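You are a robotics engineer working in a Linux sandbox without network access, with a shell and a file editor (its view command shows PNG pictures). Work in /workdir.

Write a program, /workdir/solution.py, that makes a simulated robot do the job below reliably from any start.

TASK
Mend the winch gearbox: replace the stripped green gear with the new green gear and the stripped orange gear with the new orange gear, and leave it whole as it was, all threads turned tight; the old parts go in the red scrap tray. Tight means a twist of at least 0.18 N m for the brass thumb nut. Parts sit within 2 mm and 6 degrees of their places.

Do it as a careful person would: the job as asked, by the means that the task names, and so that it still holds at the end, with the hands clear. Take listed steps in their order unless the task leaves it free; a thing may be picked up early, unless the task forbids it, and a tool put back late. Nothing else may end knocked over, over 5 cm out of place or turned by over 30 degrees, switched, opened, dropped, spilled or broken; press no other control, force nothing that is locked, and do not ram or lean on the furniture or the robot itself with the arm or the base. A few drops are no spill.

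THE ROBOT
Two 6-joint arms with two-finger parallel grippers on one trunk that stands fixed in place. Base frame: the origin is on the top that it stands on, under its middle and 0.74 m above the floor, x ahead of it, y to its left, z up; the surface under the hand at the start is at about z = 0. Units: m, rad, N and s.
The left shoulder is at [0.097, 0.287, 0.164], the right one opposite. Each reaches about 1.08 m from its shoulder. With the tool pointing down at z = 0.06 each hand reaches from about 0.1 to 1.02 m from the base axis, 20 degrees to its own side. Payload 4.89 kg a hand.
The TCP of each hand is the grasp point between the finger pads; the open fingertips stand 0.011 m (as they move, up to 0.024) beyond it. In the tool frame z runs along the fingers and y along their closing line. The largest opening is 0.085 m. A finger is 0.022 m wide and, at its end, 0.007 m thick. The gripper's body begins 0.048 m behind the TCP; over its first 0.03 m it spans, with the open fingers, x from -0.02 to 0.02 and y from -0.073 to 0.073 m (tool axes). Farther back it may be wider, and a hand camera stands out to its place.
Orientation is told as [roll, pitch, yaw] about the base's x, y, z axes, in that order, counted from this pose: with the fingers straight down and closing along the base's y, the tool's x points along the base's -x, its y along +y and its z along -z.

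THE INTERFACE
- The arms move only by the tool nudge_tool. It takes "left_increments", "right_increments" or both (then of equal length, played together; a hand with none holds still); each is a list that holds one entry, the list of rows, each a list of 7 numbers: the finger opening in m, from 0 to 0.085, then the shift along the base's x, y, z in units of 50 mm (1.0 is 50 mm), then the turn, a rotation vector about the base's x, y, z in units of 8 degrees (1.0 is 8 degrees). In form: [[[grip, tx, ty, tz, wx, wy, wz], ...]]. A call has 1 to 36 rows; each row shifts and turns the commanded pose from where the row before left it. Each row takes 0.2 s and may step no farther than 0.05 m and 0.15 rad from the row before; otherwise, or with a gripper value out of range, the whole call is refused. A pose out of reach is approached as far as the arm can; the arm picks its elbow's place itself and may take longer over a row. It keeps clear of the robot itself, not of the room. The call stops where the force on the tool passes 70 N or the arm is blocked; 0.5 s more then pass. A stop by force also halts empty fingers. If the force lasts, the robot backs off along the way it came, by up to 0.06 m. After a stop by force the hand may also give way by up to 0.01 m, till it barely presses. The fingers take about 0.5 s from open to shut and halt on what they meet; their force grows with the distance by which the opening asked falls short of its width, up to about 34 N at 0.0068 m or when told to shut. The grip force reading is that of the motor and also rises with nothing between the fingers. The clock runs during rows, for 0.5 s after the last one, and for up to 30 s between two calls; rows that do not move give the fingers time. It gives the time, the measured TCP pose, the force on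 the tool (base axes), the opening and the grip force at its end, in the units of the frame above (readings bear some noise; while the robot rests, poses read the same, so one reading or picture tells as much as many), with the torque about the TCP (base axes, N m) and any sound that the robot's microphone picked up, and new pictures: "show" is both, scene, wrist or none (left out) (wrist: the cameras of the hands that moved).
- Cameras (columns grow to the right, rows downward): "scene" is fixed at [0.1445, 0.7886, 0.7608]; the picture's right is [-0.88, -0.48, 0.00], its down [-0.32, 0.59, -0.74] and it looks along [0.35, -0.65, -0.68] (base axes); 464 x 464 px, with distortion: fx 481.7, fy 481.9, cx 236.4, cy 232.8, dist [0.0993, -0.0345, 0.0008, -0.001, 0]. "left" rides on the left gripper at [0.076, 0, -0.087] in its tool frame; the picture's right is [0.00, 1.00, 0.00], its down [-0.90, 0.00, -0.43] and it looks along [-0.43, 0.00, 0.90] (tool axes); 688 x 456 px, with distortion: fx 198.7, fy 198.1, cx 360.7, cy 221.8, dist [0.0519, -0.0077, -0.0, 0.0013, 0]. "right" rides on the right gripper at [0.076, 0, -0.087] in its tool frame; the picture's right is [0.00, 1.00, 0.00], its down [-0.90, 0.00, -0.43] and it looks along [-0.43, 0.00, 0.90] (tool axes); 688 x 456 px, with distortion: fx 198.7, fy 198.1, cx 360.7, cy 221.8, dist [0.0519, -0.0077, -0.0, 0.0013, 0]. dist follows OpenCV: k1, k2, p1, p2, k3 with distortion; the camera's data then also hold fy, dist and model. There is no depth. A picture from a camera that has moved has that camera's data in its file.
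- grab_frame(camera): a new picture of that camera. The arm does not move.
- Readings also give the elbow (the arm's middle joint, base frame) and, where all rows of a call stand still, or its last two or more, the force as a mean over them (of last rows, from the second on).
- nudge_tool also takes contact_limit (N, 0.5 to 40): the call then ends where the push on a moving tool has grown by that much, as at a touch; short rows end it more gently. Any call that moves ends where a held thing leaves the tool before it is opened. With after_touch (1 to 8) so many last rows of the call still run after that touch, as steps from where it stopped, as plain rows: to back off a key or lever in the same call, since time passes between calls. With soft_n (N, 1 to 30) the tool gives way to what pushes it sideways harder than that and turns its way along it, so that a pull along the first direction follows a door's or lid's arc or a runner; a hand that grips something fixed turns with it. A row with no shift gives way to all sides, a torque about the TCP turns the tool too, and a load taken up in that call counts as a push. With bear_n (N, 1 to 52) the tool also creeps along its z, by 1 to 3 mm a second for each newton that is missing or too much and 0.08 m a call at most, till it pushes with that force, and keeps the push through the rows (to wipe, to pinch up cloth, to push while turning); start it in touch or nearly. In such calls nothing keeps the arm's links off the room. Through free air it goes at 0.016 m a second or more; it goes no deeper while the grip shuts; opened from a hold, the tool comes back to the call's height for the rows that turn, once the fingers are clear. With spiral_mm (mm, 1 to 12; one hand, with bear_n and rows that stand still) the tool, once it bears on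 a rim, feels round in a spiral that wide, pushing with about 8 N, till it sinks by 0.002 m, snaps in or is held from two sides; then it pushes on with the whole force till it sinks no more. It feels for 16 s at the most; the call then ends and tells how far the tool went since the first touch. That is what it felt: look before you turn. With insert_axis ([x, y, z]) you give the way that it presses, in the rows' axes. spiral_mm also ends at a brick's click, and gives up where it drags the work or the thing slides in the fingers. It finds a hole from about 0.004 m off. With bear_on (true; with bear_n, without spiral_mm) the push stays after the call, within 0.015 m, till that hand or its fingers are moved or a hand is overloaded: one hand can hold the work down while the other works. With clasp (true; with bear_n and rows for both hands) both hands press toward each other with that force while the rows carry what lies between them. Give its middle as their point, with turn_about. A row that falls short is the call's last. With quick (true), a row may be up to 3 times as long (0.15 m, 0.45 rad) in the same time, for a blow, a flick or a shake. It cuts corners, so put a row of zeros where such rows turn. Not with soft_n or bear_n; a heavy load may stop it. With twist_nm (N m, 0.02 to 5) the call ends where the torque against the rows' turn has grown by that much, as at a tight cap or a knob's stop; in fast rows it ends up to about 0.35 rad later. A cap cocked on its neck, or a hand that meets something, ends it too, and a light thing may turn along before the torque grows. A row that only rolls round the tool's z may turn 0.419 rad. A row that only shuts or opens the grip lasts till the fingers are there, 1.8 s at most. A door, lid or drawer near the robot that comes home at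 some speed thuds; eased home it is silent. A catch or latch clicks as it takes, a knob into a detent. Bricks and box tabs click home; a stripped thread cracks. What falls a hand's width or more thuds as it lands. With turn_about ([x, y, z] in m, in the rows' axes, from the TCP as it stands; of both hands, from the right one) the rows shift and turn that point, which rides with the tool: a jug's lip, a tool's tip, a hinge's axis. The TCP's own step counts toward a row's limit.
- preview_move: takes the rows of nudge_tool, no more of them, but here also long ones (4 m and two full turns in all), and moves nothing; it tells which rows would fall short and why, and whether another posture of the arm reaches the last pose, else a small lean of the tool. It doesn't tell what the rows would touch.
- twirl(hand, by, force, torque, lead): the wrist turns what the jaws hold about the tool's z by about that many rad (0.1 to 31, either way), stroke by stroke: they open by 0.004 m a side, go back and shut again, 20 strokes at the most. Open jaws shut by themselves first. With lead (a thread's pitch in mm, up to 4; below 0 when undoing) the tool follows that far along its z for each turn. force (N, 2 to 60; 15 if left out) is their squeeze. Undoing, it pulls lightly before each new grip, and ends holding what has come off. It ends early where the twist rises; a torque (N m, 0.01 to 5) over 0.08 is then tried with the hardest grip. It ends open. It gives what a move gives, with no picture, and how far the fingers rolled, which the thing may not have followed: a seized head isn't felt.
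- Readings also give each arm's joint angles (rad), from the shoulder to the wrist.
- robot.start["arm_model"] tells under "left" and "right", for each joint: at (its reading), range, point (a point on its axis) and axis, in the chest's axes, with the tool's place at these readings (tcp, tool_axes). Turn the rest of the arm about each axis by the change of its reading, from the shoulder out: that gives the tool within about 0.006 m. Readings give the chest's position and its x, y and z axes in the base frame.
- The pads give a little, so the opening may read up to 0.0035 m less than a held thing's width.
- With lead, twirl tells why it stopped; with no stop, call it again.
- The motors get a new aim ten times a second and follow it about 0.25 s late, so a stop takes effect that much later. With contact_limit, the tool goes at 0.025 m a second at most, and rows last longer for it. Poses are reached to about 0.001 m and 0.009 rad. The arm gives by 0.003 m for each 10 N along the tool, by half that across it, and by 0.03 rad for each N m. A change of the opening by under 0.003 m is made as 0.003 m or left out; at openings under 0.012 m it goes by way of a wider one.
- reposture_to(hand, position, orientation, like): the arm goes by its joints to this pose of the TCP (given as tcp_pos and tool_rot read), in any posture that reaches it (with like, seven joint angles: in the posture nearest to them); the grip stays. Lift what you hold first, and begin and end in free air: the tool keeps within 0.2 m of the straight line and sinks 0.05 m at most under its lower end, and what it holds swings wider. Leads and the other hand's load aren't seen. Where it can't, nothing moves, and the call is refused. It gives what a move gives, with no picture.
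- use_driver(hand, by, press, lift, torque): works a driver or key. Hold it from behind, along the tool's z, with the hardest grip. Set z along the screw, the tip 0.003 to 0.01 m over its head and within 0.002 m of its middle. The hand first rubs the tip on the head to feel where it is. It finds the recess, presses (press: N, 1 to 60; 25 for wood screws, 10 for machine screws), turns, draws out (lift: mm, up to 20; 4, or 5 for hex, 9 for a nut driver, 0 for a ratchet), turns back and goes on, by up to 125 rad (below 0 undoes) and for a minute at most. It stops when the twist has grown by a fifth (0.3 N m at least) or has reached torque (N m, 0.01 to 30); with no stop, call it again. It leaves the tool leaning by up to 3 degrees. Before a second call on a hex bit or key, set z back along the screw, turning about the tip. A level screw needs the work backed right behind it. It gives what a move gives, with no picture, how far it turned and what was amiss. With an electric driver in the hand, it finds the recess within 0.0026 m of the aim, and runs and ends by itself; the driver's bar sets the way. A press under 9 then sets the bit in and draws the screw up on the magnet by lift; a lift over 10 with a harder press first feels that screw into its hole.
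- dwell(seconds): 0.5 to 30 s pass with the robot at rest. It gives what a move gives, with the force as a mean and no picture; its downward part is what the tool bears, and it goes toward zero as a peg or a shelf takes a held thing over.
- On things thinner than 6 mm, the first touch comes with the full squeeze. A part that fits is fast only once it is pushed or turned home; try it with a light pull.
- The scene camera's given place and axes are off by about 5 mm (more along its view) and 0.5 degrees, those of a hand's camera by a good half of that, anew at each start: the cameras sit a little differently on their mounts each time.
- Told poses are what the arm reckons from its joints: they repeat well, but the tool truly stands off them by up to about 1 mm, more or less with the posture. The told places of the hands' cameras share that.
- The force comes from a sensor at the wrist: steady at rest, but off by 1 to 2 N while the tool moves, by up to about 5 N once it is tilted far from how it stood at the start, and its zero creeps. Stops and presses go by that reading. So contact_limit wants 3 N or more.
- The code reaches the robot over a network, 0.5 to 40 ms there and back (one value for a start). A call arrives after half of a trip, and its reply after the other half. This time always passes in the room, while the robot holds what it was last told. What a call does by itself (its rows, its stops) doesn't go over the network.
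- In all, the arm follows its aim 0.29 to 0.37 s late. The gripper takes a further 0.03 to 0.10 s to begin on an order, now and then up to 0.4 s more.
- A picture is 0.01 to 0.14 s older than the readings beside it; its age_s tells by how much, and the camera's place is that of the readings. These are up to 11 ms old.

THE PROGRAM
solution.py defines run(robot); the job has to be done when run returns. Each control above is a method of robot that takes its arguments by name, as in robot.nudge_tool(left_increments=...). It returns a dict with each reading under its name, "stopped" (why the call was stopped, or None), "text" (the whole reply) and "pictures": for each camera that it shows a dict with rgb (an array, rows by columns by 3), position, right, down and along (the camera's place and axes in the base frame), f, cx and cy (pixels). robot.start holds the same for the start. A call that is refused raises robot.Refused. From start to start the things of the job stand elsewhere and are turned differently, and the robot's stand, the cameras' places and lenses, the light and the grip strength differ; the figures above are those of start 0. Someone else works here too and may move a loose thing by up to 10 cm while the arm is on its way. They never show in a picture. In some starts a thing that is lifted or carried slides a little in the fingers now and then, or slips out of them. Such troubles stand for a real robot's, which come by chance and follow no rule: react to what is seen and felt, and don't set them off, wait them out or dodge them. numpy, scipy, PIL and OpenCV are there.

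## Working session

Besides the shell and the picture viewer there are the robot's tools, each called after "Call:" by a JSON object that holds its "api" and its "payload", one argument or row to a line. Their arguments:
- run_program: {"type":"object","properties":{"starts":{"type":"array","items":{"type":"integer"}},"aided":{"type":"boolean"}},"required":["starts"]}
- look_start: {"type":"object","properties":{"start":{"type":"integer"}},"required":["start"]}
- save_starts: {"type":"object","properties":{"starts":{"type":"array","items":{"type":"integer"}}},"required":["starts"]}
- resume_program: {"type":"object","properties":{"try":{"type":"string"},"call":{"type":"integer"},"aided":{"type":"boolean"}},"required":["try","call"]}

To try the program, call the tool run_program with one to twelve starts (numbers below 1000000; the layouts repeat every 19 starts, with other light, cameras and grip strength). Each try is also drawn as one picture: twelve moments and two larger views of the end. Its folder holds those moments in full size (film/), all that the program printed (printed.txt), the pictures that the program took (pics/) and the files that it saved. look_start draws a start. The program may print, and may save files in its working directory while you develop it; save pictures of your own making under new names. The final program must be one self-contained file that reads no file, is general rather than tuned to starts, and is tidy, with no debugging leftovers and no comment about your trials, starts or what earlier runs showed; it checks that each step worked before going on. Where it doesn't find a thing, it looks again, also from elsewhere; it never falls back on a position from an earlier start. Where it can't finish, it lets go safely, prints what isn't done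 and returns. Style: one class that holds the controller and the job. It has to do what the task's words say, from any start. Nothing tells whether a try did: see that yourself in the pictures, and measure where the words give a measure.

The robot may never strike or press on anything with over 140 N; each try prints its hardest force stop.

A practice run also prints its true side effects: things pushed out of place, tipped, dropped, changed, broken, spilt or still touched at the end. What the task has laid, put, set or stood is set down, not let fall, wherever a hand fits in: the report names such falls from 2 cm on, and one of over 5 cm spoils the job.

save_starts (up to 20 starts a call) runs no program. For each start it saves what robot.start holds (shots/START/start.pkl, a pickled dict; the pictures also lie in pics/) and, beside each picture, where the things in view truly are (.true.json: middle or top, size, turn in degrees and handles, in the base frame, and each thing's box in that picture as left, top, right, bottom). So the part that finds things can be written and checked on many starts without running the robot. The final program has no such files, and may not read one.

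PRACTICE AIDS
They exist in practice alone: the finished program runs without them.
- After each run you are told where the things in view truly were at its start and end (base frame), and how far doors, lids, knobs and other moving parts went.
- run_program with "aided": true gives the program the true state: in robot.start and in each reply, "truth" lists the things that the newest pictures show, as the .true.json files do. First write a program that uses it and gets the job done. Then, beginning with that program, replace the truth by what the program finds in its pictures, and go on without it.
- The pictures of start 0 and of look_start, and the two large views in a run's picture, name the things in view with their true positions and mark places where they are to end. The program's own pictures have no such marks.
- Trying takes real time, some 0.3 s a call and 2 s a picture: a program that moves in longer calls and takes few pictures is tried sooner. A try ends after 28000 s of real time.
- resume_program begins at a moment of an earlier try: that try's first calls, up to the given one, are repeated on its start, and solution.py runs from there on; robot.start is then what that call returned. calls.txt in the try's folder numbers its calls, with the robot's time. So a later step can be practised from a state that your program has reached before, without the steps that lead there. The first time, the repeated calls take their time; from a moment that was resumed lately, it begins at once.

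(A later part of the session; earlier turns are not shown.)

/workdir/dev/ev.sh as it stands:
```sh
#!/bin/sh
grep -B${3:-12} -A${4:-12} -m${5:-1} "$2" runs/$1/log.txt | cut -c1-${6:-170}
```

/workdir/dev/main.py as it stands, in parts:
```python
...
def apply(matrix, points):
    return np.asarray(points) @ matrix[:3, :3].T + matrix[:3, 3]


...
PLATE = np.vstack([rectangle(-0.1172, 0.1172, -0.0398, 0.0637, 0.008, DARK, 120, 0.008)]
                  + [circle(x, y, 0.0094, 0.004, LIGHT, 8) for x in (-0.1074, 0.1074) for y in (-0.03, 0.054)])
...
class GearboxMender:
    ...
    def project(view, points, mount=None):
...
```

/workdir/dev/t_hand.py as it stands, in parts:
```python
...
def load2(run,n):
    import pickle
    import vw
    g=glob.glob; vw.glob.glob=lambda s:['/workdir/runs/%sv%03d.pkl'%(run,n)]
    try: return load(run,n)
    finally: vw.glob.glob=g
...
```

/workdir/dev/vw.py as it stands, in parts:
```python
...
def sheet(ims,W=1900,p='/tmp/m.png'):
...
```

Call:
{"api": "run_program", "payload": {
  "starts": [100,101,102,103,104,105,106,107,108,109,110,111],
  "aided": true
}}

```text
start 100: the program ran to its end; ended at 562 s after 312 calls; force stops 0; side effects: none; picture: runs/017_start100/film.png
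truly, at the start (base frame, m): bearing bar middle [0.33, -0.016, 0.076], turned -90.0 degrees; green gear middle [0.443, 0.024, 0.017], turned 53.0 degrees; orange gear middle [0.374, 0.192, 0.013], turned 92.0 degrees; blue gear middle [0.33, -0.065, 0.057], turned -90.0 degrees; brass thumb nut middle [0.33, 0.074, 0.078], turned -90.0 degrees; brass thumb nut middle [0.33, -0.105, 0.078], turned -90.0 degrees; stripped green gear middle [0.332, 0.008, 0.048], turned -90.0 degrees; stripped orange gear middle [0.332, -0.028, 0.053], turned -90.0 degrees; red scrap tray inside top [0.31, -0.3, 0.004], turned -90.0 degrees; gearbox leaflet middle [0.603, 0.027, 0.133], turned -87.0 degrees; red scrap tray middle [0.31, -0.3, 0.015], turned -90.0 degrees
truly, at the end (base frame, m): bearing bar middle [0.242, -0.093, 0.01], turned -90.0 degrees; green gear middle [0.428, 0.02, 0.017], turned 45.0 degrees; orange gear middle [0.426, 0.048, 0.028], turned 28.0 degrees; blue gear middle [0.437, -0.063, 0.008], turned -89.0 degrees; brass thumb nut middle [0.3, 0.14, 0.008], turned 99.0 degrees; brass thumb nut middle [0.41, -0.17, 0.008], turned 98.0 degrees; stripped green gear middle [0.336, -0.299, 0.021], turned -90.0 degrees; stripped orange gear middle [0.29, -0.257, 0.017], turned -90.0 degrees; red scrap tray inside top [0.31, -0.3, 0.004], turned -90.0 degrees; gearbox leaflet middle [0.603, 0.027, 0.133], turned -87.0 degrees
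Stopped: the bearing bar is out of reach. Not done: fit the bearing bar, fit the first nut, fit the second nut, check the work.

start 101: the program ran to its end; ended at 674 s after 383 calls; force stops 0; side effects: none; picture: runs/017_start101/film.png
truly, at the start (base frame, m): bearing bar middle [0.33, 0.034, 0.076], turned -90.0 degrees; green gear middle [0.223, 0.291, 0.017], turned -71.0 degrees; orange gear middle [0.367, 0.198, 0.013], turned 150.0 degrees; blue gear middle [0.33, -0.015, 0.057], turned -90.0 degrees; brass thumb nut middle [0.33, 0.124, 0.078], turned -90.0 degrees; brass thumb nut middle [0.33, -0.055, 0.078], turned -90.0 degrees; stripped green gear middle [0.332, 0.058, 0.048], turned -90.0 degrees; stripped orange gear middle [0.332, 0.022, 0.053], turned -90.0 degrees; red scrap tray inside top [0.31, -0.25, 0.004], turned -90.0 degrees; gearbox leaflet middle [0.585, 0.003, 0.133], turned -86.0 degrees; red scrap tray middle [0.31, -0.25, 0.015], turned -90.0 degrees
truly, at the end (base frame, m): bearing bar middle [0.249, 0.028, 0.009], turned -68.0 degrees; green gear middle [0.33, 0.058, 0.048], turned -75.0 degrees; orange gear middle [0.44, 0.178, 0.013], turned -7.0 degrees; blue gear middle [0.397, -0.03, 0.008], turned -90.0 degrees; brass thumb nut middle [0.389, -0.115, 0.008], turned 94.0 degrees; stripped green gear middle [0.336, -0.249, 0.021], turned -90.0 degrees; stripped orange gear middle [0.291, -0.207, 0.017], turned -90.0 degrees; red scrap tray inside top [0.31, -0.25, 0.004], turned -90.0 degrees; gearbox leaflet middle [0.585, 0.003, 0.133], turned -86.0 degrees
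The gearbox is mended.

start 102: the program ran to its end; ended at 402 s after 205 calls; force stops 0; side effects: none; picture: runs/017_start102/film.png
truly, at the start (base frame, m): bearing bar middle [0.28, 0.034, 0.076], turned -90.0 degrees; green gear middle [0.294, 0.224, 0.017], turned 175.0 degrees; orange gear middle [0.486, 0.289, 0.013], turned 23.0 degrees; blue gear middle [0.28, -0.015, 0.057], turned -90.0 degrees; brass thumb nut middle [0.28, 0.124, 0.078], turned -90.0 degrees; brass thumb nut middle [0.28, -0.055, 0.078], turned -90.0 degrees; stripped green gear middle [0.282, 0.058, 0.048], turned -90.0 degrees; stripped orange gear middle [0.282, 0.022, 0.053], turned -90.0 degrees; red scrap tray inside top [0.26, -0.25, 0.004], turned -90.0 degrees; gearbox leaflet middle [0.51, -0.038, 0.133], turned -86.0 degrees; red scrap tray middle [0.26, -0.25, 0.015], turned -90.0 degrees
truly, at the end (base frame, m): bearing bar middle [0.28, 0.035, 0.076], turned -90.0 degrees; green gear middle [0.294, 0.224, 0.017], turned 175.0 degrees; orange gear middle [0.486, 0.289, 0.013], turned 23.0 degrees; blue gear middle [0.28, -0.015, 0.057], turned -90.0 degrees; brass thumb nut middle [0.39, 0.077, 0.008], turned -114.0 degrees; brass thumb nut middle [0.28, -0.058, 0.087], turned 102.0 degrees; stripped green gear middle [0.282, 0.058, 0.048], turned -90.0 degrees; stripped orange gear middle [0.282, 0.022, 0.053], turned -90.0 degrees; red scrap tray inside top [0.26, -0.25, 0.004], turned -90.0 degrees; gearbox leaflet middle [0.51, -0.038, 0.133], turned -86.0 degrees
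Stopped: the blue gear was not found. Not done: take off the blue gear, scrap the stripped orange gear, scrap the stripped green gear, fit the new green gear, fit the new orange gear, fit the blue gear, fit the bearing bar, fit the first nut, fit the second nut, check the work.

start 103: the program ran to its end; ended at 592 s after 334 calls; force stops 0; side effects: none; picture: runs/017_start103/film.png
truly, at the start (base frame, m): bearing bar middle [0.33, 0.084, 0.076], turned -90.0 degrees; green gear middle [0.431, 0.147, 0.017], turned 80.0 degrees; orange gear middle [0.157, 0.048, 0.013], turned 43.0 degrees; blue gear middle [0.33, 0.035, 0.057], turned -90.0 degrees; brass thumb nut middle [0.33, 0.174, 0.078], turned -90.0 degrees; brass thumb nut middle [0.33, -0.005, 0.078], turned -90.0 degrees; stripped green gear middle [0.332, 0.108, 0.048], turned -90.0 degrees; stripped orange gear middle [0.332, 0.072, 0.053], turned -90.0 degrees; red scrap tray inside top [0.31, -0.2, 0.004], turned -90.0 degrees; gearbox leaflet middle [0.596, 0.187, 0.133], turned -93.0 degrees; red scrap tray middle [0.31, -0.2, 0.015], turned -90.0 degrees
truly, at the end (base frame, m): bearing bar middle [0.41, 0.299, 0.01], turned -90.0 degrees; green gear middle [0.431, 0.147, 0.017], turned 85.0 degrees; orange gear middle [0.154, 0.053, 0.013], turned 45.0 degrees; blue gear middle [0.439, 0.047, 0.008], turned -90.0 degrees; brass thumb nut middle [0.328, 0.247, 0.008], turned 83.0 degrees; brass thumb nut middle [0.361, -0.057, 0.008], turned 107.0 degrees; stripped green gear middle [0.335, -0.2, 0.021], turned -90.0 degrees; stripped orange gear middle [0.29, -0.157, 0.017], turned -90.0 degrees; red scrap tray inside top [0.31, -0.2, 0.004], turned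 -90.0 degrees
the stripped green gear is not seen in the tray
The gearbox is mended.

start 104: the program ran to its end; ended at 527 s after 312 calls; force stops 0; side effects: none; picture: runs/017_start104/film.png
truly, at the start (base frame, m): bearing bar middle [0.28, -0.065, 0.076], turned -90.0 degrees; green gear middle [0.365, -0.115, 0.017], turned 47.0 degrees; orange gear middle [0.332, 0.192, 0.013], turned -130.0 degrees; blue gear middle [0.28, -0.114, 0.057], turned -90.0 degrees; brass thumb nut middle [0.28, 0.024, 0.078], turned -90.0 degrees; brass thumb nut middle [0.28, -0.155, 0.078], turned -90.0 degrees; stripped green gear middle [0.282, -0.042, 0.048], turned -90.0 degrees; stripped orange gear middle [0.282, -0.078, 0.053], turned -90.0 degrees; red scrap tray inside top [0.26, -0.35, 0.004], turned -90.0 degrees; gearbox leaflet middle [0.556, -0.009, 0.133], turned -88.0 degrees
truly, at the end (base frame, m): bearing bar middle [0.17, -0.062, 0.01], turned -90.0 degrees; green gear middle [0.346, -0.09, 0.022], turned 46.0 degrees; orange gear middle [0.309, 0.076, 0.018], turned -136.0 degrees; blue gear middle [0.389, -0.03, 0.008], turned -90.0 degrees; brass thumb nut middle [0.28, 0.1, 0.008], turned 105.0 degrees; brass thumb nut middle [0.36, -0.221, 0.008], turned 102.0 degrees; gearbox leaflet middle [0.556, -0.009, 0.133], turned -88.0 degrees
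Stopped: the fingers met something on their way down to the first nut. Not done: fit the first nut, fit the second nut, check the work.

start 105: the program ran to its end; ended at 597 s after 342 calls; force stops 0; side effects: none; picture: runs/017_start105/film.png
truly, at the start (base frame, m): bearing bar middle [0.28, -0.115, 0.076], turned -90.0 degrees; green gear middle [0.135, -0.065, 0.017], turned 67.0 degrees; orange gear middle [0.377, -0.145, 0.013], turned 45.0 degrees; blue gear middle [0.28, -0.164, 0.057], turned -90.0 degrees; brass thumb nut middle [0.28, -0.026, 0.078], turned -90.0 degrees; brass thumb nut middle [0.28, -0.205, 0.078], turned -90.0 degrees; stripped green gear middle [0.282, -0.092, 0.048], turned -90.0 degrees; stripped orange gear middle [0.282, -0.128, 0.053], turned -90.0 degrees; red scrap tray inside top [0.26, -0.4, 0.004], turned -90.0 degrees; gearbox leaflet middle [0.561, -0.133, 0.133], turned -91.0 degrees; red scrap tray middle [0.26, -0.4, 0.015], turned -90.0 degrees; maze wall middle [0.432, -0.791, 0.018], turned -90.0 degrees; maze wall middle [0.386, -0.791, 0.018], turned -90.0 degrees; maze wall middle [0.34, -0.791, 0.018], turned -90.0 degrees; maze wall middle [0.294, -0.791, 0.018], turned -90.0 degrees
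truly, at the end (base frame, m): bearing bar middle [0.359, 0.007, 0.01], turned -90.0 degrees; green gear middle [0.141, -0.071, 0.017], turned 69.0 degrees; orange gear middle [0.377, -0.145, 0.013], turned 45.0 degrees; blue gear middle [0.158, 0.014, 0.008], turned -90.0 degrees; brass thumb nut middle [0.264, 0.04, 0.008], turned 87.0 degrees; brass thumb nut middle [0.36, -0.27, 0.008], turned 101.0 degrees; stripped green gear middle [0.282, -0.4, 0.021], turned -90.0 degrees; stripped orange gear middle [0.241, -0.356, 0.017], turned -90.0 degrees; red scrap tray inside top [0.26, -0.4, 0.004], turned -90.0 degrees; gearbox leaflet middle [0.561, -0.133, 0.133], turned -91.0 degrees
the stripped green gear is not seen in the tray
The gearbox is mended.

start 106: the program ran to its end; ended at 576 s after 342 calls; force stops 0; side effects: none; picture: runs/017_start106/film.png
truly, at the start (base frame, m): bearing bar middle [0.33, -0.016, 0.076], turned -90.0 degrees; orange gear middle [0.383, 0.286, 0.013], turned 3.0 degrees; blue gear middle [0.33, -0.065, 0.057], turned -90.0 degrees; brass thumb nut middle [0.33, 0.074, 0.078], turned -90.0 degrees; brass thumb nut middle [0.33, -0.105, 0.078], turned -90.0 degrees; stripped green gear middle [0.332, 0.008, 0.048], turned -90.0 degrees; stripped orange gear middle [0.332, -0.028, 0.053], turned -90.0 degrees; red scrap tray inside top [0.31, -0.3, 0.004], turned -90.0 degrees; gearbox leaflet middle [0.575, 0.085, 0.133], turned -85.0 degrees; red scrap tray middle [0.31, -0.3, 0.015], turned -90.0 degrees
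truly, at the end (base frame, m): bearing bar middle [0.238, -0.011, 0.01], turned -90.0 degrees; green gear middle [0.154, 0.039, 0.017], turned 166.0 degrees; orange gear middle [0.369, 0.202, 0.013], turned 0.0 degrees; blue gear middle [0.433, -0.06, 0.008], turned -90.0 degrees; brass thumb nut middle [0.327, 0.14, 0.008], turned 122.0 degrees; brass thumb nut middle [0.358, -0.159, 0.008], turned 63.0 degrees; stripped green gear middle [0.335, -0.299, 0.021], turned -90.0 degrees; stripped orange gear middle [0.291, -0.257, 0.017], turned -90.0 degrees; red scrap tray inside top [0.31, -0.3, 0.004], turned -90.0 degrees; gearbox leaflet middle [0.575, 0.085, 0.133], turned -85.0 degrees
the stripped green gear is not seen in the tray
The gearbox is mended.

start 107: the program ran to its end; ended at 396 s after 210 calls; force stops 0; side effects: none; picture: runs/017_start107/film.png
truly, at the start (base frame, m): bearing bar middle [0.33, -0.065, 0.076], turned -90.0 degrees; green gear middle [0.395, 0.108, 0.017], turned -56.0 degrees; orange gear middle [0.197, 0.096, 0.013], turned 167.0 degrees; blue gear middle [0.33, -0.114, 0.057], turned -90.0 degrees; brass thumb nut middle [0.33, 0.024, 0.078], turned -90.0 degrees; brass thumb nut middle [0.33, -0.155, 0.078], turned -90.0 degrees; stripped green gear middle [0.332, -0.042, 0.048], turned -90.0 degrees; stripped orange gear middle [0.332, -0.078, 0.053], turned -90.0 degrees; red scrap tray inside top [0.31, -0.35, 0.004], turned -90.0 degrees; gearbox leaflet middle [0.579, 0.044, 0.133], turned -91.0 degrees; red scrap tray middle [0.31, -0.35, 0.015], turned -90.0 degrees
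truly, at the end (base frame, m): bearing bar middle [0.33, -0.065, 0.076], turned -90.0 degrees; green gear middle [0.395, 0.108, 0.017], turned -56.0 degrees; orange gear middle [0.197, 0.096, 0.013], turned 167.0 degrees; blue gear middle [0.33, -0.114, 0.057], turned -90.0 degrees; brass thumb nut middle [0.33, 0.024, 0.084], turned 95.0 degrees; brass thumb nut middle [0.33, -0.155, 0.084], turned 97.0 degrees; stripped green gear middle [0.332, -0.042, 0.048], turned -90.0 degrees; stripped orange gear middle [0.332, -0.078, 0.053], turned -90.0 degrees; red scrap tray inside top [0.31, -0.35, 0.004], turned -90.0 degrees; gearbox leaflet middle [0.579, 0.044, 0.133], turned -91.0 degrees
Stopped: the blue gear was not found. Not done: take off the blue gear, scrap the stripped orange gear, scrap the stripped green gear, fit the new green gear, fit the new orange gear, fit the blue gear, fit the bearing bar, fit the first nut, fit the second nut, check the work.

start 108: the program ran to its end; ended at 645 s after 383 calls; force stops 0; side effects: none; picture: runs/017_start108/film.png
truly, at the start (base frame, m): bearing bar middle [0.28, 0.034, 0.076], turned -90.0 degrees; green gear middle [0.381, 0.21, 0.017], turned 120.0 degrees; orange gear middle [0.14, 0.27, 0.013], turned 115.0 degrees; blue gear middle [0.28, -0.015, 0.057], turned -90.0 degrees; brass thumb nut middle [0.28, 0.124, 0.078], turned -90.0 degrees; brass thumb nut middle [0.28, -0.055, 0.078], turned -90.0 degrees; stripped green gear middle [0.282, 0.058, 0.048], turned -90.0 degrees; stripped orange gear middle [0.282, 0.022, 0.053], turned -90.0 degrees; red scrap tray inside top [0.26, -0.25, 0.004], turned -90.0 degrees; gearbox leaflet middle [0.55, -0.03, 0.133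], turned -92.0 degrees; red scrap tray middle [0.26, -0.25, 0.015], turned -90.0 degrees
truly, at the end (base frame, m): bearing bar middle [0.391, 0.04, 0.01], turned -90.0 degrees; green gear middle [0.348, 0.159, 0.017], turned 108.0 degrees; orange gear middle [0.28, 0.022, 0.053], turned 115.0 degrees; blue gear middle [0.248, -0.011, 0.036], turned -66.0 degrees; brass thumb nut middle [0.279, 0.178, 0.008], turned 113.0 degrees; brass thumb nut middle [0.36, -0.121, 0.008], turned 115.0 degrees; stripped green gear middle [0.285, -0.25, 0.021], turned -90.0 degrees; stripped orange gear middle [0.241, -0.207, 0.017], turned -90.0 degrees; red scrap tray inside top [0.26, -0.25, 0.004], turned -90.0 degrees; gearbox leaflet middle [0.55, -0.03, 0.133], turned -92.0 degrees
the stripped green gear is not seen in the tray
The gearbox is mended.

start 109: the program ran to its end; ended at 390 s after 208 calls; force stops 0; side effects: none; picture: runs/017_start109/film.png
truly, at the start (base frame, m): bearing bar middle [0.28, -0.066, 0.076], turned -90.0 degrees; green gear middle [0.342, 0.121, 0.017], turned 162.0 degrees; orange gear middle [0.384, 0.007, 0.013], turned 55.0 degrees; blue gear middle [0.28, -0.115, 0.057], turned -90.0 degrees; brass thumb nut middle [0.28, 0.024, 0.078], turned -90.0 degrees; brass thumb nut middle [0.28, -0.155, 0.078], turned -90.0 degrees; stripped green gear middle [0.282, -0.042, 0.048], turned -90.0 degrees; stripped orange gear middle [0.282, -0.078, 0.053], turned -90.0 degrees; red scrap tray inside top [0.26, -0.35, 0.004], turned -90.0 degrees; gearbox leaflet middle [0.555, -0.062, 0.133], turned -93.0 degrees
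truly, at the end (base frame, m): bearing bar middle [0.28, -0.063, 0.095], turned -90.0 degrees; green gear middle [0.342, 0.121, 0.017], turned 162.0 degrees; orange gear middle [0.384, 0.007, 0.013], turned 55.0 degrees; blue gear middle [0.28, -0.115, 0.057], turned -90.0 degrees; brass thumb nut middle [0.28, 0.016, 0.098], turned 100.0 degrees; brass thumb nut middle [0.28, -0.152, 0.098], turned 103.0 degrees; stripped green gear middle [0.282, -0.042, 0.048], turned -90.0 degrees; stripped orange gear middle [0.282, -0.078, 0.053], turned -90.0 degrees; red scrap tray inside top [0.26, -0.35, 0.004], turned -90.0 degrees; gearbox leaflet middle [0.555, -0.062, 0.133], turned -93.0 degrees
Stopped: the blue gear was not found. Not done: take off the blue gear, scrap the stripped orange gear, scrap the stripped green gear, fit the new green gear, fit the new orange gear, fit the blue gear, fit the bearing bar, fit the first nut, fit the second nut, check the work.

start 110: the program ran to its end; ended at 591 s after 342 calls; force stops 0; side effects: none; picture: runs/017_start110/film.png
truly, at the start (base frame, m): bearing bar middle [0.28, -0.016, 0.076], turned -90.0 degrees; green gear middle [0.141, 0.131, 0.017], turned 125.0 degrees; orange gear middle [0.384, -0.047, 0.013], turned -76.0 degrees; blue gear middle [0.28, -0.065, 0.057], turned -90.0 degrees; brass thumb nut middle [0.28, 0.074, 0.078], turned -90.0 degrees; brass thumb nut middle [0.28, -0.105, 0.078], turned -90.0 degrees; stripped green gear middle [0.282, 0.008, 0.048], turned -90.0 degrees; stripped orange gear middle [0.282, -0.028, 0.053], turned -90.0 degrees; red scrap tray inside top [0.26, -0.3, 0.004], turned -90.0 degrees; gearbox leaflet middle [0.557,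 0.066, 0.133], turned -90.0 degrees; red scrap tray middle [0.26, -0.3, 0.015], turned -90.0 degrees
truly, at the end (base frame, m): bearing bar middle [0.195, -0.026, 0.01], turned -88.0 degrees; green gear middle [0.167, 0.109, 0.016], turned 79.0 degrees; orange gear middle [0.384, -0.047, 0.013], turned -79.0 degrees; blue gear middle [0.366, 0.014, 0.008], turned -90.0 degrees; brass thumb nut middle [0.262, 0.272, 0.008], turned -125.0 degrees; brass thumb nut middle [0.373, -0.122, 0.008], turned 133.0 degrees; stripped green gear middle [0.285, -0.299, 0.021], turned -90.0 degrees; stripped orange gear middle [0.24, -0.257, 0.017], turned -90.0 degrees; red scrap tray inside top [0.26, -0.3, 0.004], turned -90.0 degrees; gearbox leaflet middle [0.557, 0.066, 0.133], turned -90.0 degrees
the stripped green gear is not seen in the tray
The gearbox is mended.

start 111: the program ran to its end; ended at 385 s after 211 calls; force stops 0; side effects: none; picture: runs/017_start111/film.png
truly, at the start (base frame, m): bearing bar middle [0.33, -0.015, 0.076], turned -90.0 degrees; green gear middle [0.307, 0.2, 0.017], turned -72.0 degrees; blue gear middle [0.33, -0.064, 0.057], turned -90.0 degrees; brass thumb nut middle [0.33, 0.074, 0.078], turned -90.0 degrees; brass thumb nut middle [0.33, -0.105, 0.078], turned -90.0 degrees; stripped green gear middle [0.332, 0.008, 0.048], turned -90.0 degrees; stripped orange gear middle [0.332, -0.028, 0.053], turned -90.0 degrees; red scrap tray inside top [0.31, -0.3, 0.004], turned -90.0 degrees; gearbox leaflet middle [0.559, -0.039, 0.133], turned -86.0 degrees; red scrap tray middle [0.31, -0.3, 0.015], turned -90.0 degrees
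truly, at the end (base frame, m): bearing bar middle [0.33, -0.015, 0.076], turned -90.0 degrees; green gear middle [0.305, 0.202, 0.017], turned -67.0 degrees; orange gear middle [0.22, 0.21, 0.013], turned -24.0 degrees; blue gear middle [0.33, -0.064, 0.057], turned -90.0 degrees; brass thumb nut middle [0.339, 0.22, 0.011], turned -79.0 degrees; brass thumb nut middle [0.422, -0.159, 0.008], turned 97.0 degrees; stripped green gear middle [0.332, 0.008, 0.048], turned -90.0 degrees; stripped orange gear middle [0.332, -0.028, 0.053], turned -90.0 degrees; red scrap tray inside top [0.31, -0.3, 0.004], turned -90.0 degrees; gearbox leaflet middle [0.559, -0.039, 0.133], turned -86.0 degrees
Stopped: the blue gear was not found. Not done: take off the blue gear, scrap the stripped orange gear, scrap the stripped green gear, fit the new green gear, fit the new orange gear, fit the blue gear, fit the bearing bar, fit the first nut, fit the second nut, check the work.
```

```bash
cd /workdir; grep -H RESULT runs/017*/log.txt | sed 's/runs.017_start//; s/.log.txt:RESULT//; s/the //' | sort -k3,4 | cut -c1-190
```

```text
101 42 bearing bar fit_on from [-1. -1. 94.] -> [-7. 81.] tilt 178 z [-0.005, 0.022]
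102 14 bearing bar lay_aside from [ 0.  0. 66.] -> [ 1. -0.] tilt 0 z [0.066, 0.086]
103 36 bearing bar fit_on from [193. -72.  30.] -> [214. -80.] tilt 0 z [0.0, 0.02]
104 33 bearing bar fit_on from [ 3. 76. 56.] -> [  3. 110.] tilt 0 z [0.0, 0.02]
105 33 bearing bar fit_on from [ 84. -54.  75.] -> [123. -80.] tilt 0 z [0.0, 0.02]
106 33 bearing bar fit_on from [ 2. 55. 65.] -> [ 5. 92.] tilt 0 z [0.0, 0.02]
107 16 bearing bar lay_aside from [-0. -1. 72.] -> [ 0. -0.] tilt 0 z [0.066, 0.086]
108 42 bearing bar fit_on from [  3. -78.  43.] -> [   5. -110.] tilt 0 z [0.0, 0.02]
109 15 bearing bar lay_aside from [ 0.  0. 66.] -> [ 2. -0.] tilt 0 z [0.085, 0.105]
110 33 bearing bar fit_on from [ -1.  11. 100.] -> [-11.  85.] tilt 0 z [0.0, 0.02]
111 16 bearing bar lay_aside from [ 0.  0. 87.] -> [ 0. -0.] tilt 0 z [0.066, 0.086]
100 30 blue gear fit_on from [-49.  -0.  84.] -> [ -47. -107.] tilt 180 z [0.0, 0.016]
101 39 blue gear fit_on from [-57. -33. 101.] -> [-64. -67.] tilt 0 z [0.0, 0.016]
103 33 blue gear fit_on from [-42. -66.  75.] -> [ -38. -109.] tilt 0 z [0.0, 0.016]
104 30 blue gear fit_on from [ 22. -91.  50.] -> [  35. -109.] tilt 0 z [0.0, 0.016]
105 30 blue gear fit_on from [95. 93. 55.] -> [130. 121.] tilt 0 z [0.0, 0.016]
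106 30 blue gear fit_on from [-46. -78.  62.] -> [ -44. -103.] tilt 0 z [0.0, 0.016]
108 39 blue gear fit_on from [-50.  -0.  84.] -> [-45.  33.] tilt 55 z [0.007, 0.065]
110 30 blue gear fit_on from [ 10. -64.  75.] -> [ 29. -86.] tilt 0 z [0.0, 0.016]
101 45 first nut fit_on from [89.  0. 94.] -> [338. 355.] tilt 90 z [-0.001, 0.027] [-155.  -80.] tilt 0 z [0.0, 0.015]
102 8 first nut lay_aside from [89.  0. 88.] -> [90. -0.] tilt 0 z [0.077, 0.092] [-89.  -0.] tilt 0 z [0.071, 0.086]
103 11 first nut lay_aside from [165.   0.  17.] -> [162.   2.] tilt 0 z [0.0, 0.015] [-90.   0.] tilt 0 z [0.071, 0.086]
105 36 first nut fit_on from [146.   0.  55.] -> [156.  15.] tilt 0 z [0.0, 0.015] [-154.  -82.] tilt 0 z [0.0, 0.015]
106 36 first nut fit_on from [145.  -1.  55.] -> [156.   3.] tilt 0 z [0.0, 0.015] [-155.  -81.] tilt 0 z [0.0, 0.015]
107 9 first nut lay_aside from [137.   6.  89.] -> [89. -0.] tilt 0 z [0.077, 0.092] [-90.  -0.] tilt 0 z [0.071, 0.086]
108 45 first nut fit_on from [127.   0.  88.] -> [143.   2.] tilt 0 z [0.0, 0.015] [-157.  -80.] tilt 0 z [0.0, 0.015]
109 8 first nut lay_aside from [89. -1. 87.] -> [89. -0.] tilt 0 z [0.077, 0.092] [-90.   0.] tilt 0 z [0.071, 0.086]
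110 36 first nut fit_on from [89. -0. 94.] -> [287.  18.] tilt 180 z [0.0, 0.015] [-156.  -80.] tilt 0 z [0.0, 0.015]
111 9 first nut lay_aside from [156. -44.  64.] -> [235.  -9.] tilt 160 z [-0.001, 0.024] [-90.  -0.] tilt 0 z [0.071, 0.086]
100 24 new green gear fit_on from [ 35. -79.  63.] -> [ 37. -97.] tilt 0 z [0.0, 0.034]
103 27 new green gear fit_on from [ 54. -81.  55.] -> [  62. -101.] tilt 0 z [0.0, 0.034]
104 24 new green gear fit_on from [ -6. -35. 100.] -> [-25. -66.] tilt 12 z [-0.002, 0.046]
105 24 new green gear fit_on from [23. -0. 84.] -> [ 45. 138.] tilt 0 z [0.0, 0.034]
106 24 new green gear fit_on from [ 49. 143.  35.] -> [ 54. 176.] tilt 0 z [0.0, 0.034]
108 24 new green gear fit_on from [ 91. -44. 100.] -> [124. -67.] tilt 0 z [0.0, 0.034]
110 24 new green gear fit_on from [ 62.  43. 100.] -> [38. 91.] tilt 117 z [-0.021, 0.058]
100 27 new orange gear fit_on from [ 43. -11. 100.] -> [ 64. -96.] tilt 49 z [-0.008, 0.063]
101 36 new orange gear fit_on from [31. -9. 99.] -> [ 144. -110.] tilt 0 z [0.0, 0.025]
103 30 new orange gear fit_on from [-32. 148.  20.] -> [-32. 176.] tilt 0 z [0.0, 0.025]
104 27 new orange gear fit_on from [ 99. -21. 100.] -> [141. -29.] tilt 12 z [-0.002, 0.038]
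105 27 new orange gear fit_on from [-23. -60.  88.] -> [-29. -98.] tilt 0 z [0.0, 0.025]
106 27 new orange gear fit_on from [181. -32.  50.] -> [218. -39.] tilt 0 z [0.0, 0.025]
110 27 new orange gear fit_on from [-27. -83.  55.] -> [ -32. -104.] tilt 0 z [0.0, 0.025]
101 48 second nut fit_on from [-132.  -52.   65.] -> [338. 355.] tilt 90 z [-0.001, 0.027] [-149.  -59.] tilt 0 z [0.0, 0.015]
102 11 second nut lay_aside from [-89.   0.  89.] -> [90. -0.] tilt 0 z [0.077, 0.092] [-89.  -0.] tilt 0 z [0.077, 0.092]
103 39 second nut fit_on from [-123.  -40.   88.] -> [162.   2.] tilt 0 z [0.0, 0.015] [-142.  -31.] tilt 0 z [0.0, 0.015]
105 39 second nut fit_on from [-141.  -63.   43.] -> [156.  15.] tilt 0 z [0.0, 0.015] [-154.  -81.] tilt 0 z [0.0, 0.015]
106 39 second nut fit_on from [-127.  -46.   75.] -> [156.   3.] tilt 0 z [0.0, 0.015] [-143.  -29.] tilt 180 z [0.0, 0.015]
107 13 second nut lay_aside from [-102.  -16.  101.] -> [89. -0.] tilt 0 z [0.077, 0.092] [-90.  -0.] tilt 0 z [0.077, 0.092]
108 48 second nut fit_on from [-142.  -62.   43.] -> [143.   2.] tilt 0 z [0.0, 0.015] [-156.  -79.] tilt 0 z [0.0, 0.015]
109 12 second nut lay_aside from [-105.  -18.  101.] -> [89. -0.] tilt 0 z [0.077, 0.092] [-90.   0.] tilt 0 z [0.077, 0.092]
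110 39 second nut fit_on from [-118.  -34.  100.] -> [287.  18.] tilt 180 z [0.0, 0.015] [-107.  -93.] tilt 180 z [0.0, 0.015]
111 13 second nut lay_aside from [-135.  -56.   85.] -> [235.  -9.] tilt 160 z [-0.001, 0.024] [-144.  -92.] tilt 0 z [0.0, 0.015]
```

```bash
cd /workdir; dev/ev.sh 017_start100 "> pick_up the bearing" 1 12 1 260;  dev/ev.sh 017_start104 "met something" 22 2 1 160
```

```text
RESULT 30 the blue gear fit_on from [-49.  -0.  84.] -> [ -47. -107.] tilt 180 z [0.0, 0.016]
> pick_up the bearing bar (call 285)
  #287 t=512.1 l n16  [220.5 37.5 77.2 | 0.2 -0.1 90.1] F [0.2, -0.6, 0.9] Mz 0.01 op 0.0323 0.1  
  #288 t=513.0 l n1  [220.6 37.5 77.2 | 0.2 -0.1 90.0] F [0.0, -0.7, 1.0] Mz 0.01 op 0.0323 0.0  
      T bearing bar [0.242, -0.093, 0.01] -90.0 0 [0.0, 0.02]
    VIEW 32
> measure  the bearing bar (call 289)
      scan n80 0.19 [223.7 0.1 0.0 | 0.0 0.0 90.8] cpu 0.1
      fit n160 0.12 [222.6 0.2 0.0 | 0.0 0.0 91.9]
< measure False [220.7 -9.9 0.0 | 0.0 0.0 89.8]
> spot  the bearing bar (call 289)
      scan n80 0.99 [242.0 -90.0 0.0 | 0.0 0.0 88.0] cpu 0.5
< spot True [242.0 -90.0 0.0 | 0.0 0.0 88.0]
> fetch the bearing bar (call 289)
<! fit_on InterruptedError('the bearing bar slipped out of the fingers')
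  #296 t=500.5 l n2  [203.3 -14.6 136.6 | -0.1 0.2 90.4] F [-0.2, -1.2, -0.7] Mz -0.02 op 0.0 35.4  
  #297 t=506.9 l n29  [203.5 -15.1 220.4 | 0.3 -0.1 -90.2] F [-0.2, -1.3, -0.4] Mz -0.01 op 0.0851 0.0  
  #298 t=509.4 r n0 second=2 [-216.2 -652.1 600.2 | 0.2 0.0 -139.9] F [0.0, 0.7, -0.1] Mz 0.02 op 0.0851 0.1  
  #299 t=510.2 l n1  [203.5 -15.2 220.4 | 0.3 -0.1 -90.2] F [-0.4, -1.0, -0.4] Mz -0.01 op 0.0851 0.1  
      T bearing bar [0.17, -0.062, 0.01] -90.0 0 [0.0, 0.02]
    VIEW 33
  #301 t=514.1 l n16  [329.4 0.3 420.2 | -0.1 -0.1 0.0] F [-0.7, -0.7, -0.7] Mz -0.01 op 0.0851 0.0  
  #302 t=514.9 l n1  [329.4 0.3 420.1 | -0.1 -0.1 -0.1] F [-0.7, -0.7, -0.5] Mz 0.0 op 0.0851 0.0  
    VIEW 34
RESULT 33 the bearing bar fit_on from [ 3. 76. 56.] -> [  3. 110.] tilt 0 z [0.0, 0.02]
> pick_up the first nut (call 303)
  #305 t=518.8 l n16  [280.2 99.9 71.8 | 0.2 0.0 -89.9] F [-0.4, -1.0, 0.3] Mz 0.01 op 0.0451 0.2  
  #306 t=519.6 l n1  [280.2 99.8 72.0 | 0.3 0.0 -89.8] F [-0.6, -1.0, 0.2] Mz 0.02 op 0.0451 0.0  
    VIEW 35
> measure  the first nut (call 307)
      scan n26 0.84 [280.1 100.0 0.0 | 0.0 0.0 -89.8] cpu 0.0
      fit n52 0.81 [280.2 99.8 0.0 | 0.0 0.0 -89.8]
< measure True [280.2 99.8 0.0 | 0.0 0.0 -89.8]
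  #308 t=520.4 l n1  [280.6 99.7 46.2 | 0.1 0.1 -89.8] F [-0.4, -1.4, 0.6] Mz 0.01 op 0.0451 0.0  
  #309 t=521.8 l n7 contac=5 [281.5 99.3 40.9 | 0.2 0.0 -89.8] F [-0.4, -1.3, 2.0] Mz 0.0 op 0.0451 0.5 STOP stopped in row 4 (left hand): the force on the tool
  #310 t=522.6 l n1  [280.4 100.1 70.8 | 0.2 0.0 -89.8] F [-0.5, -1.4, -0.3] Mz -0.01 op 0.0451 0.0  
<! pick_up InterruptedError('the fingers met something on their way down to the first nut')
> withdraw (call 310)
  #311 t=523.6 l n2  [280.3 100.3 121.1 | 0.2 0.0 -89.8] F [-0.7, -1.3, -0.2] Mz -0.01 op 0.0451 0.0  
```

```bash
cd /workdir; cat > /tmp/a.py <<'EOF'
import sys; sys.path.insert(0,'/workdir/dev')
from t_hand import *
def box(im,m,v,x0,x1,y0,y1,z0,z1,z=3):
    c=np.array([[x,y,h] for x in (x0,x1) for y in (y0,y1) for h in (z0,z1)]); uv=m.project(v,apply(m.gearbox,c))
    for i in range(8):
        for b in (1,2,4):
            if not i&b: cv2.line(im,tuple(np.int32((uv[i]+.5)*z)),tuple(np.int32((uv[i|b]+.5)*z)),(0,255,255),1,cv2.LINE_AA)
ims=[]
mm,_=load2('016_start8/',20)
for n in (2,3,5,22):
    m,v=load2('016_start8/',n); m.gearbox=mm.gearbox; v.eye.mount=mm.eyes['left'].mount; z=2.6
    im=cv2.resize(v.raw,None,fx=z,fy=z,interpolation=cv2.INTER_CUBIC)
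    box(im,m,v,0.034,0.062,-0.012,0.054,0.008,0.04,z)
    uv=m.project(v,apply(m.gearbox,PLATE[:,:3])); c=(uv.mean(0)*z).astype(int); a=np.maximum(c-[460,330],0)
    ims.append(im[a[1]:a[1]+640,a[0]:a[0]+940])
sheet(ims)
EOF
python3 /tmp/a.py
```

```text
(no output)
```

View /tmp/m.png

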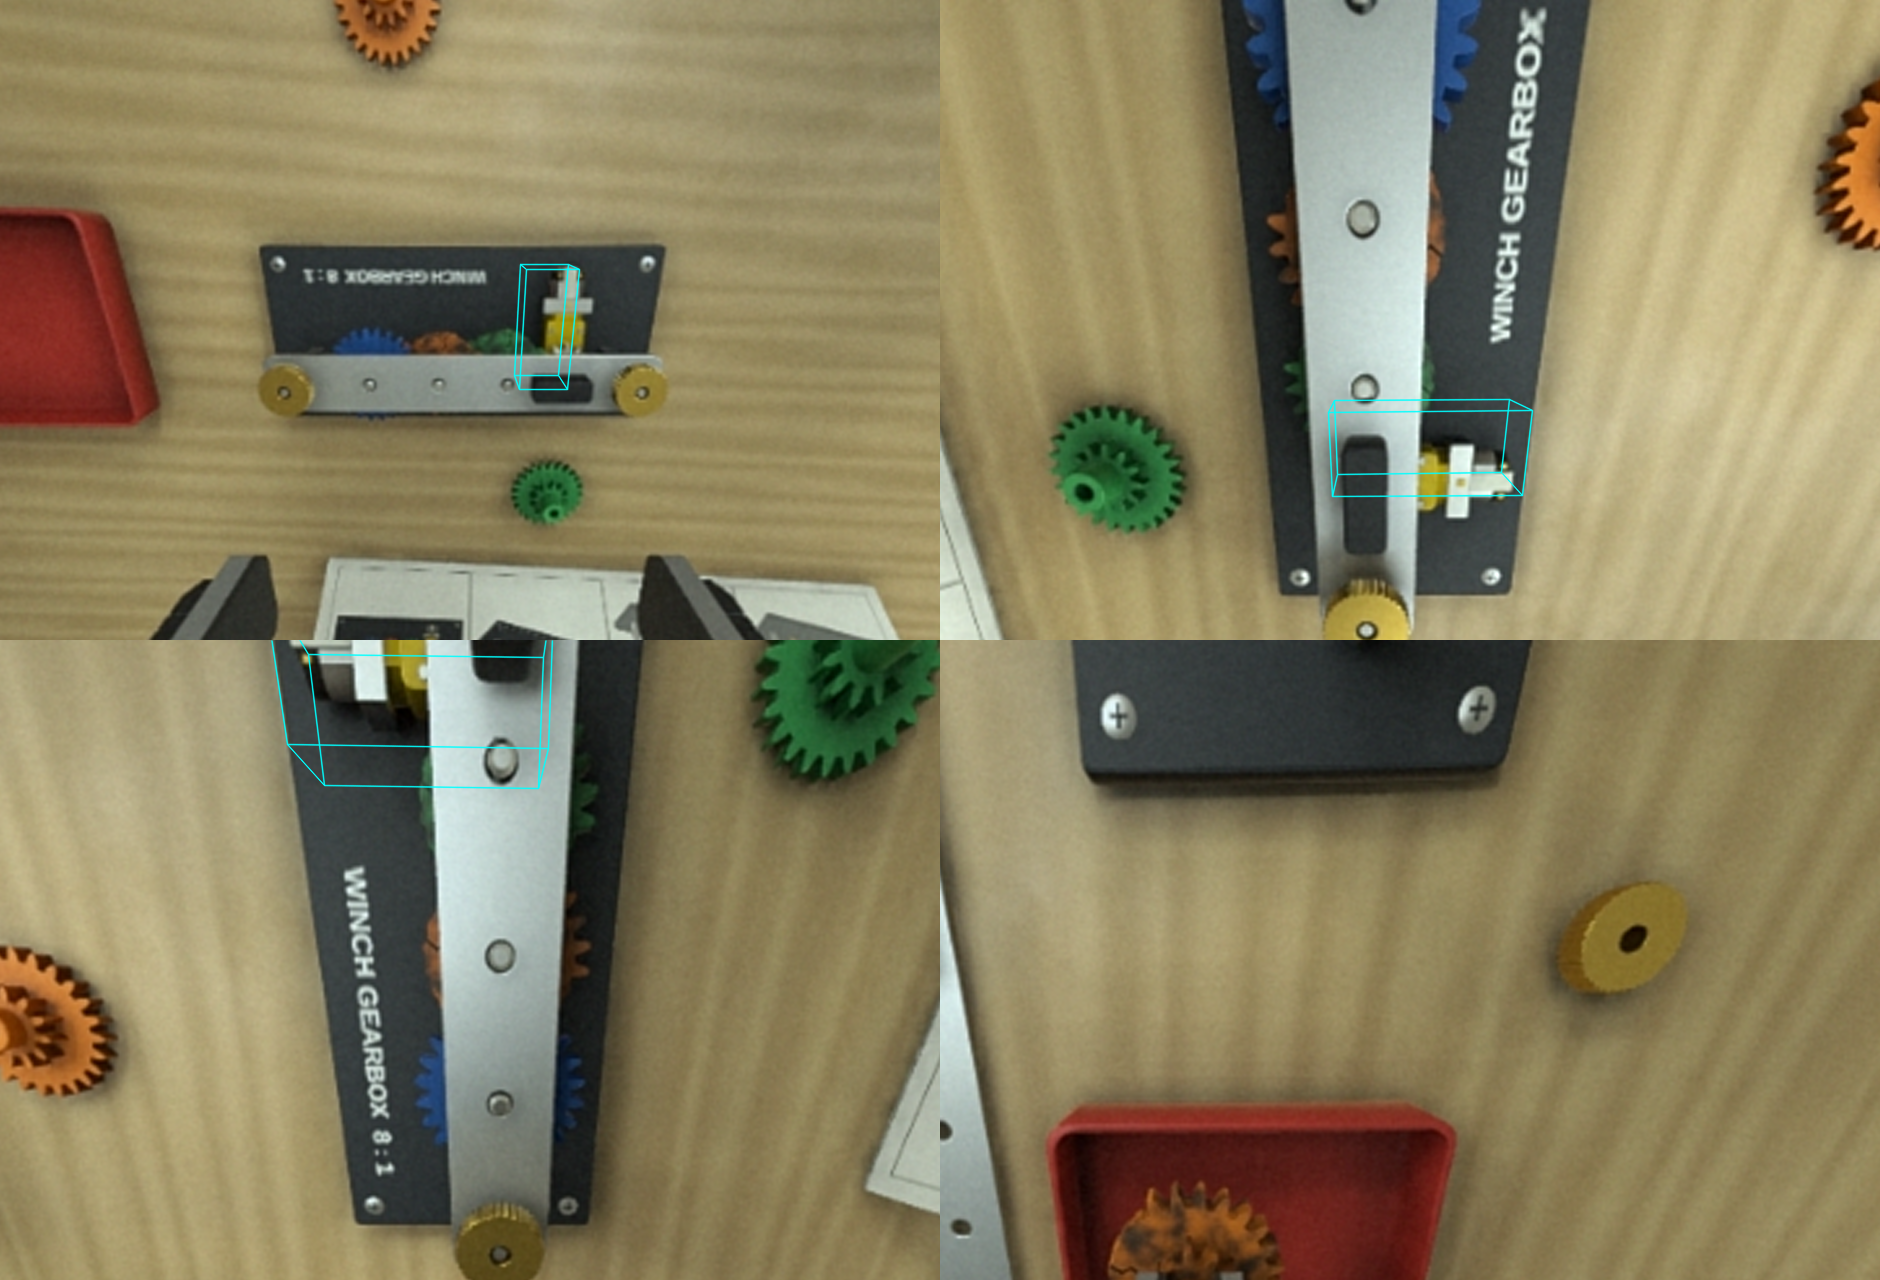

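```bash
cd /workdir; cat > /tmp/a.py <<'EOF'
import sys; sys.path.insert(0,'/workdir/dev')
from t_hand import *
ims=[]
for st,n,name in [(110,36,'nut'),(110,39,'nut'),(106,39,'nut'),(111,9,'nut'),(101,46,'nut'),(100,30,'blue'),(108,39,'blue'),(110,24,'green'),(104,24,'green'),(100,27,'orange'),(104,27,'orange'),(101,42,'bar')]:
    m,v=load2('017_start%d/'%st,n)
    t=max([t for t in v.truth if name in t['name'] and 'tilt' in t and 'strip' not in t['name']],key=lambda t:t['tilt'])
    c=m.project(v,np.array(t['centre'])).astype(int); r=90 if name=='bar' else 40 if name=='nut' else 50; a=np.maximum(c-r,0)
    im=cv2.resize(v.raw[a[1]:a[1]+2*r,a[0]:a[0]+2*r],(400,400),interpolation=cv2.INTER_CUBIC); cv2.putText(im,'%d %s %d'%(st,name,t['tilt']),(4,14),0,0.5,(255,255,0),1); ims.append(im)
sheet(ims,1600)
EOF
python3 /tmp/a.py
```

```text
(no output)
```

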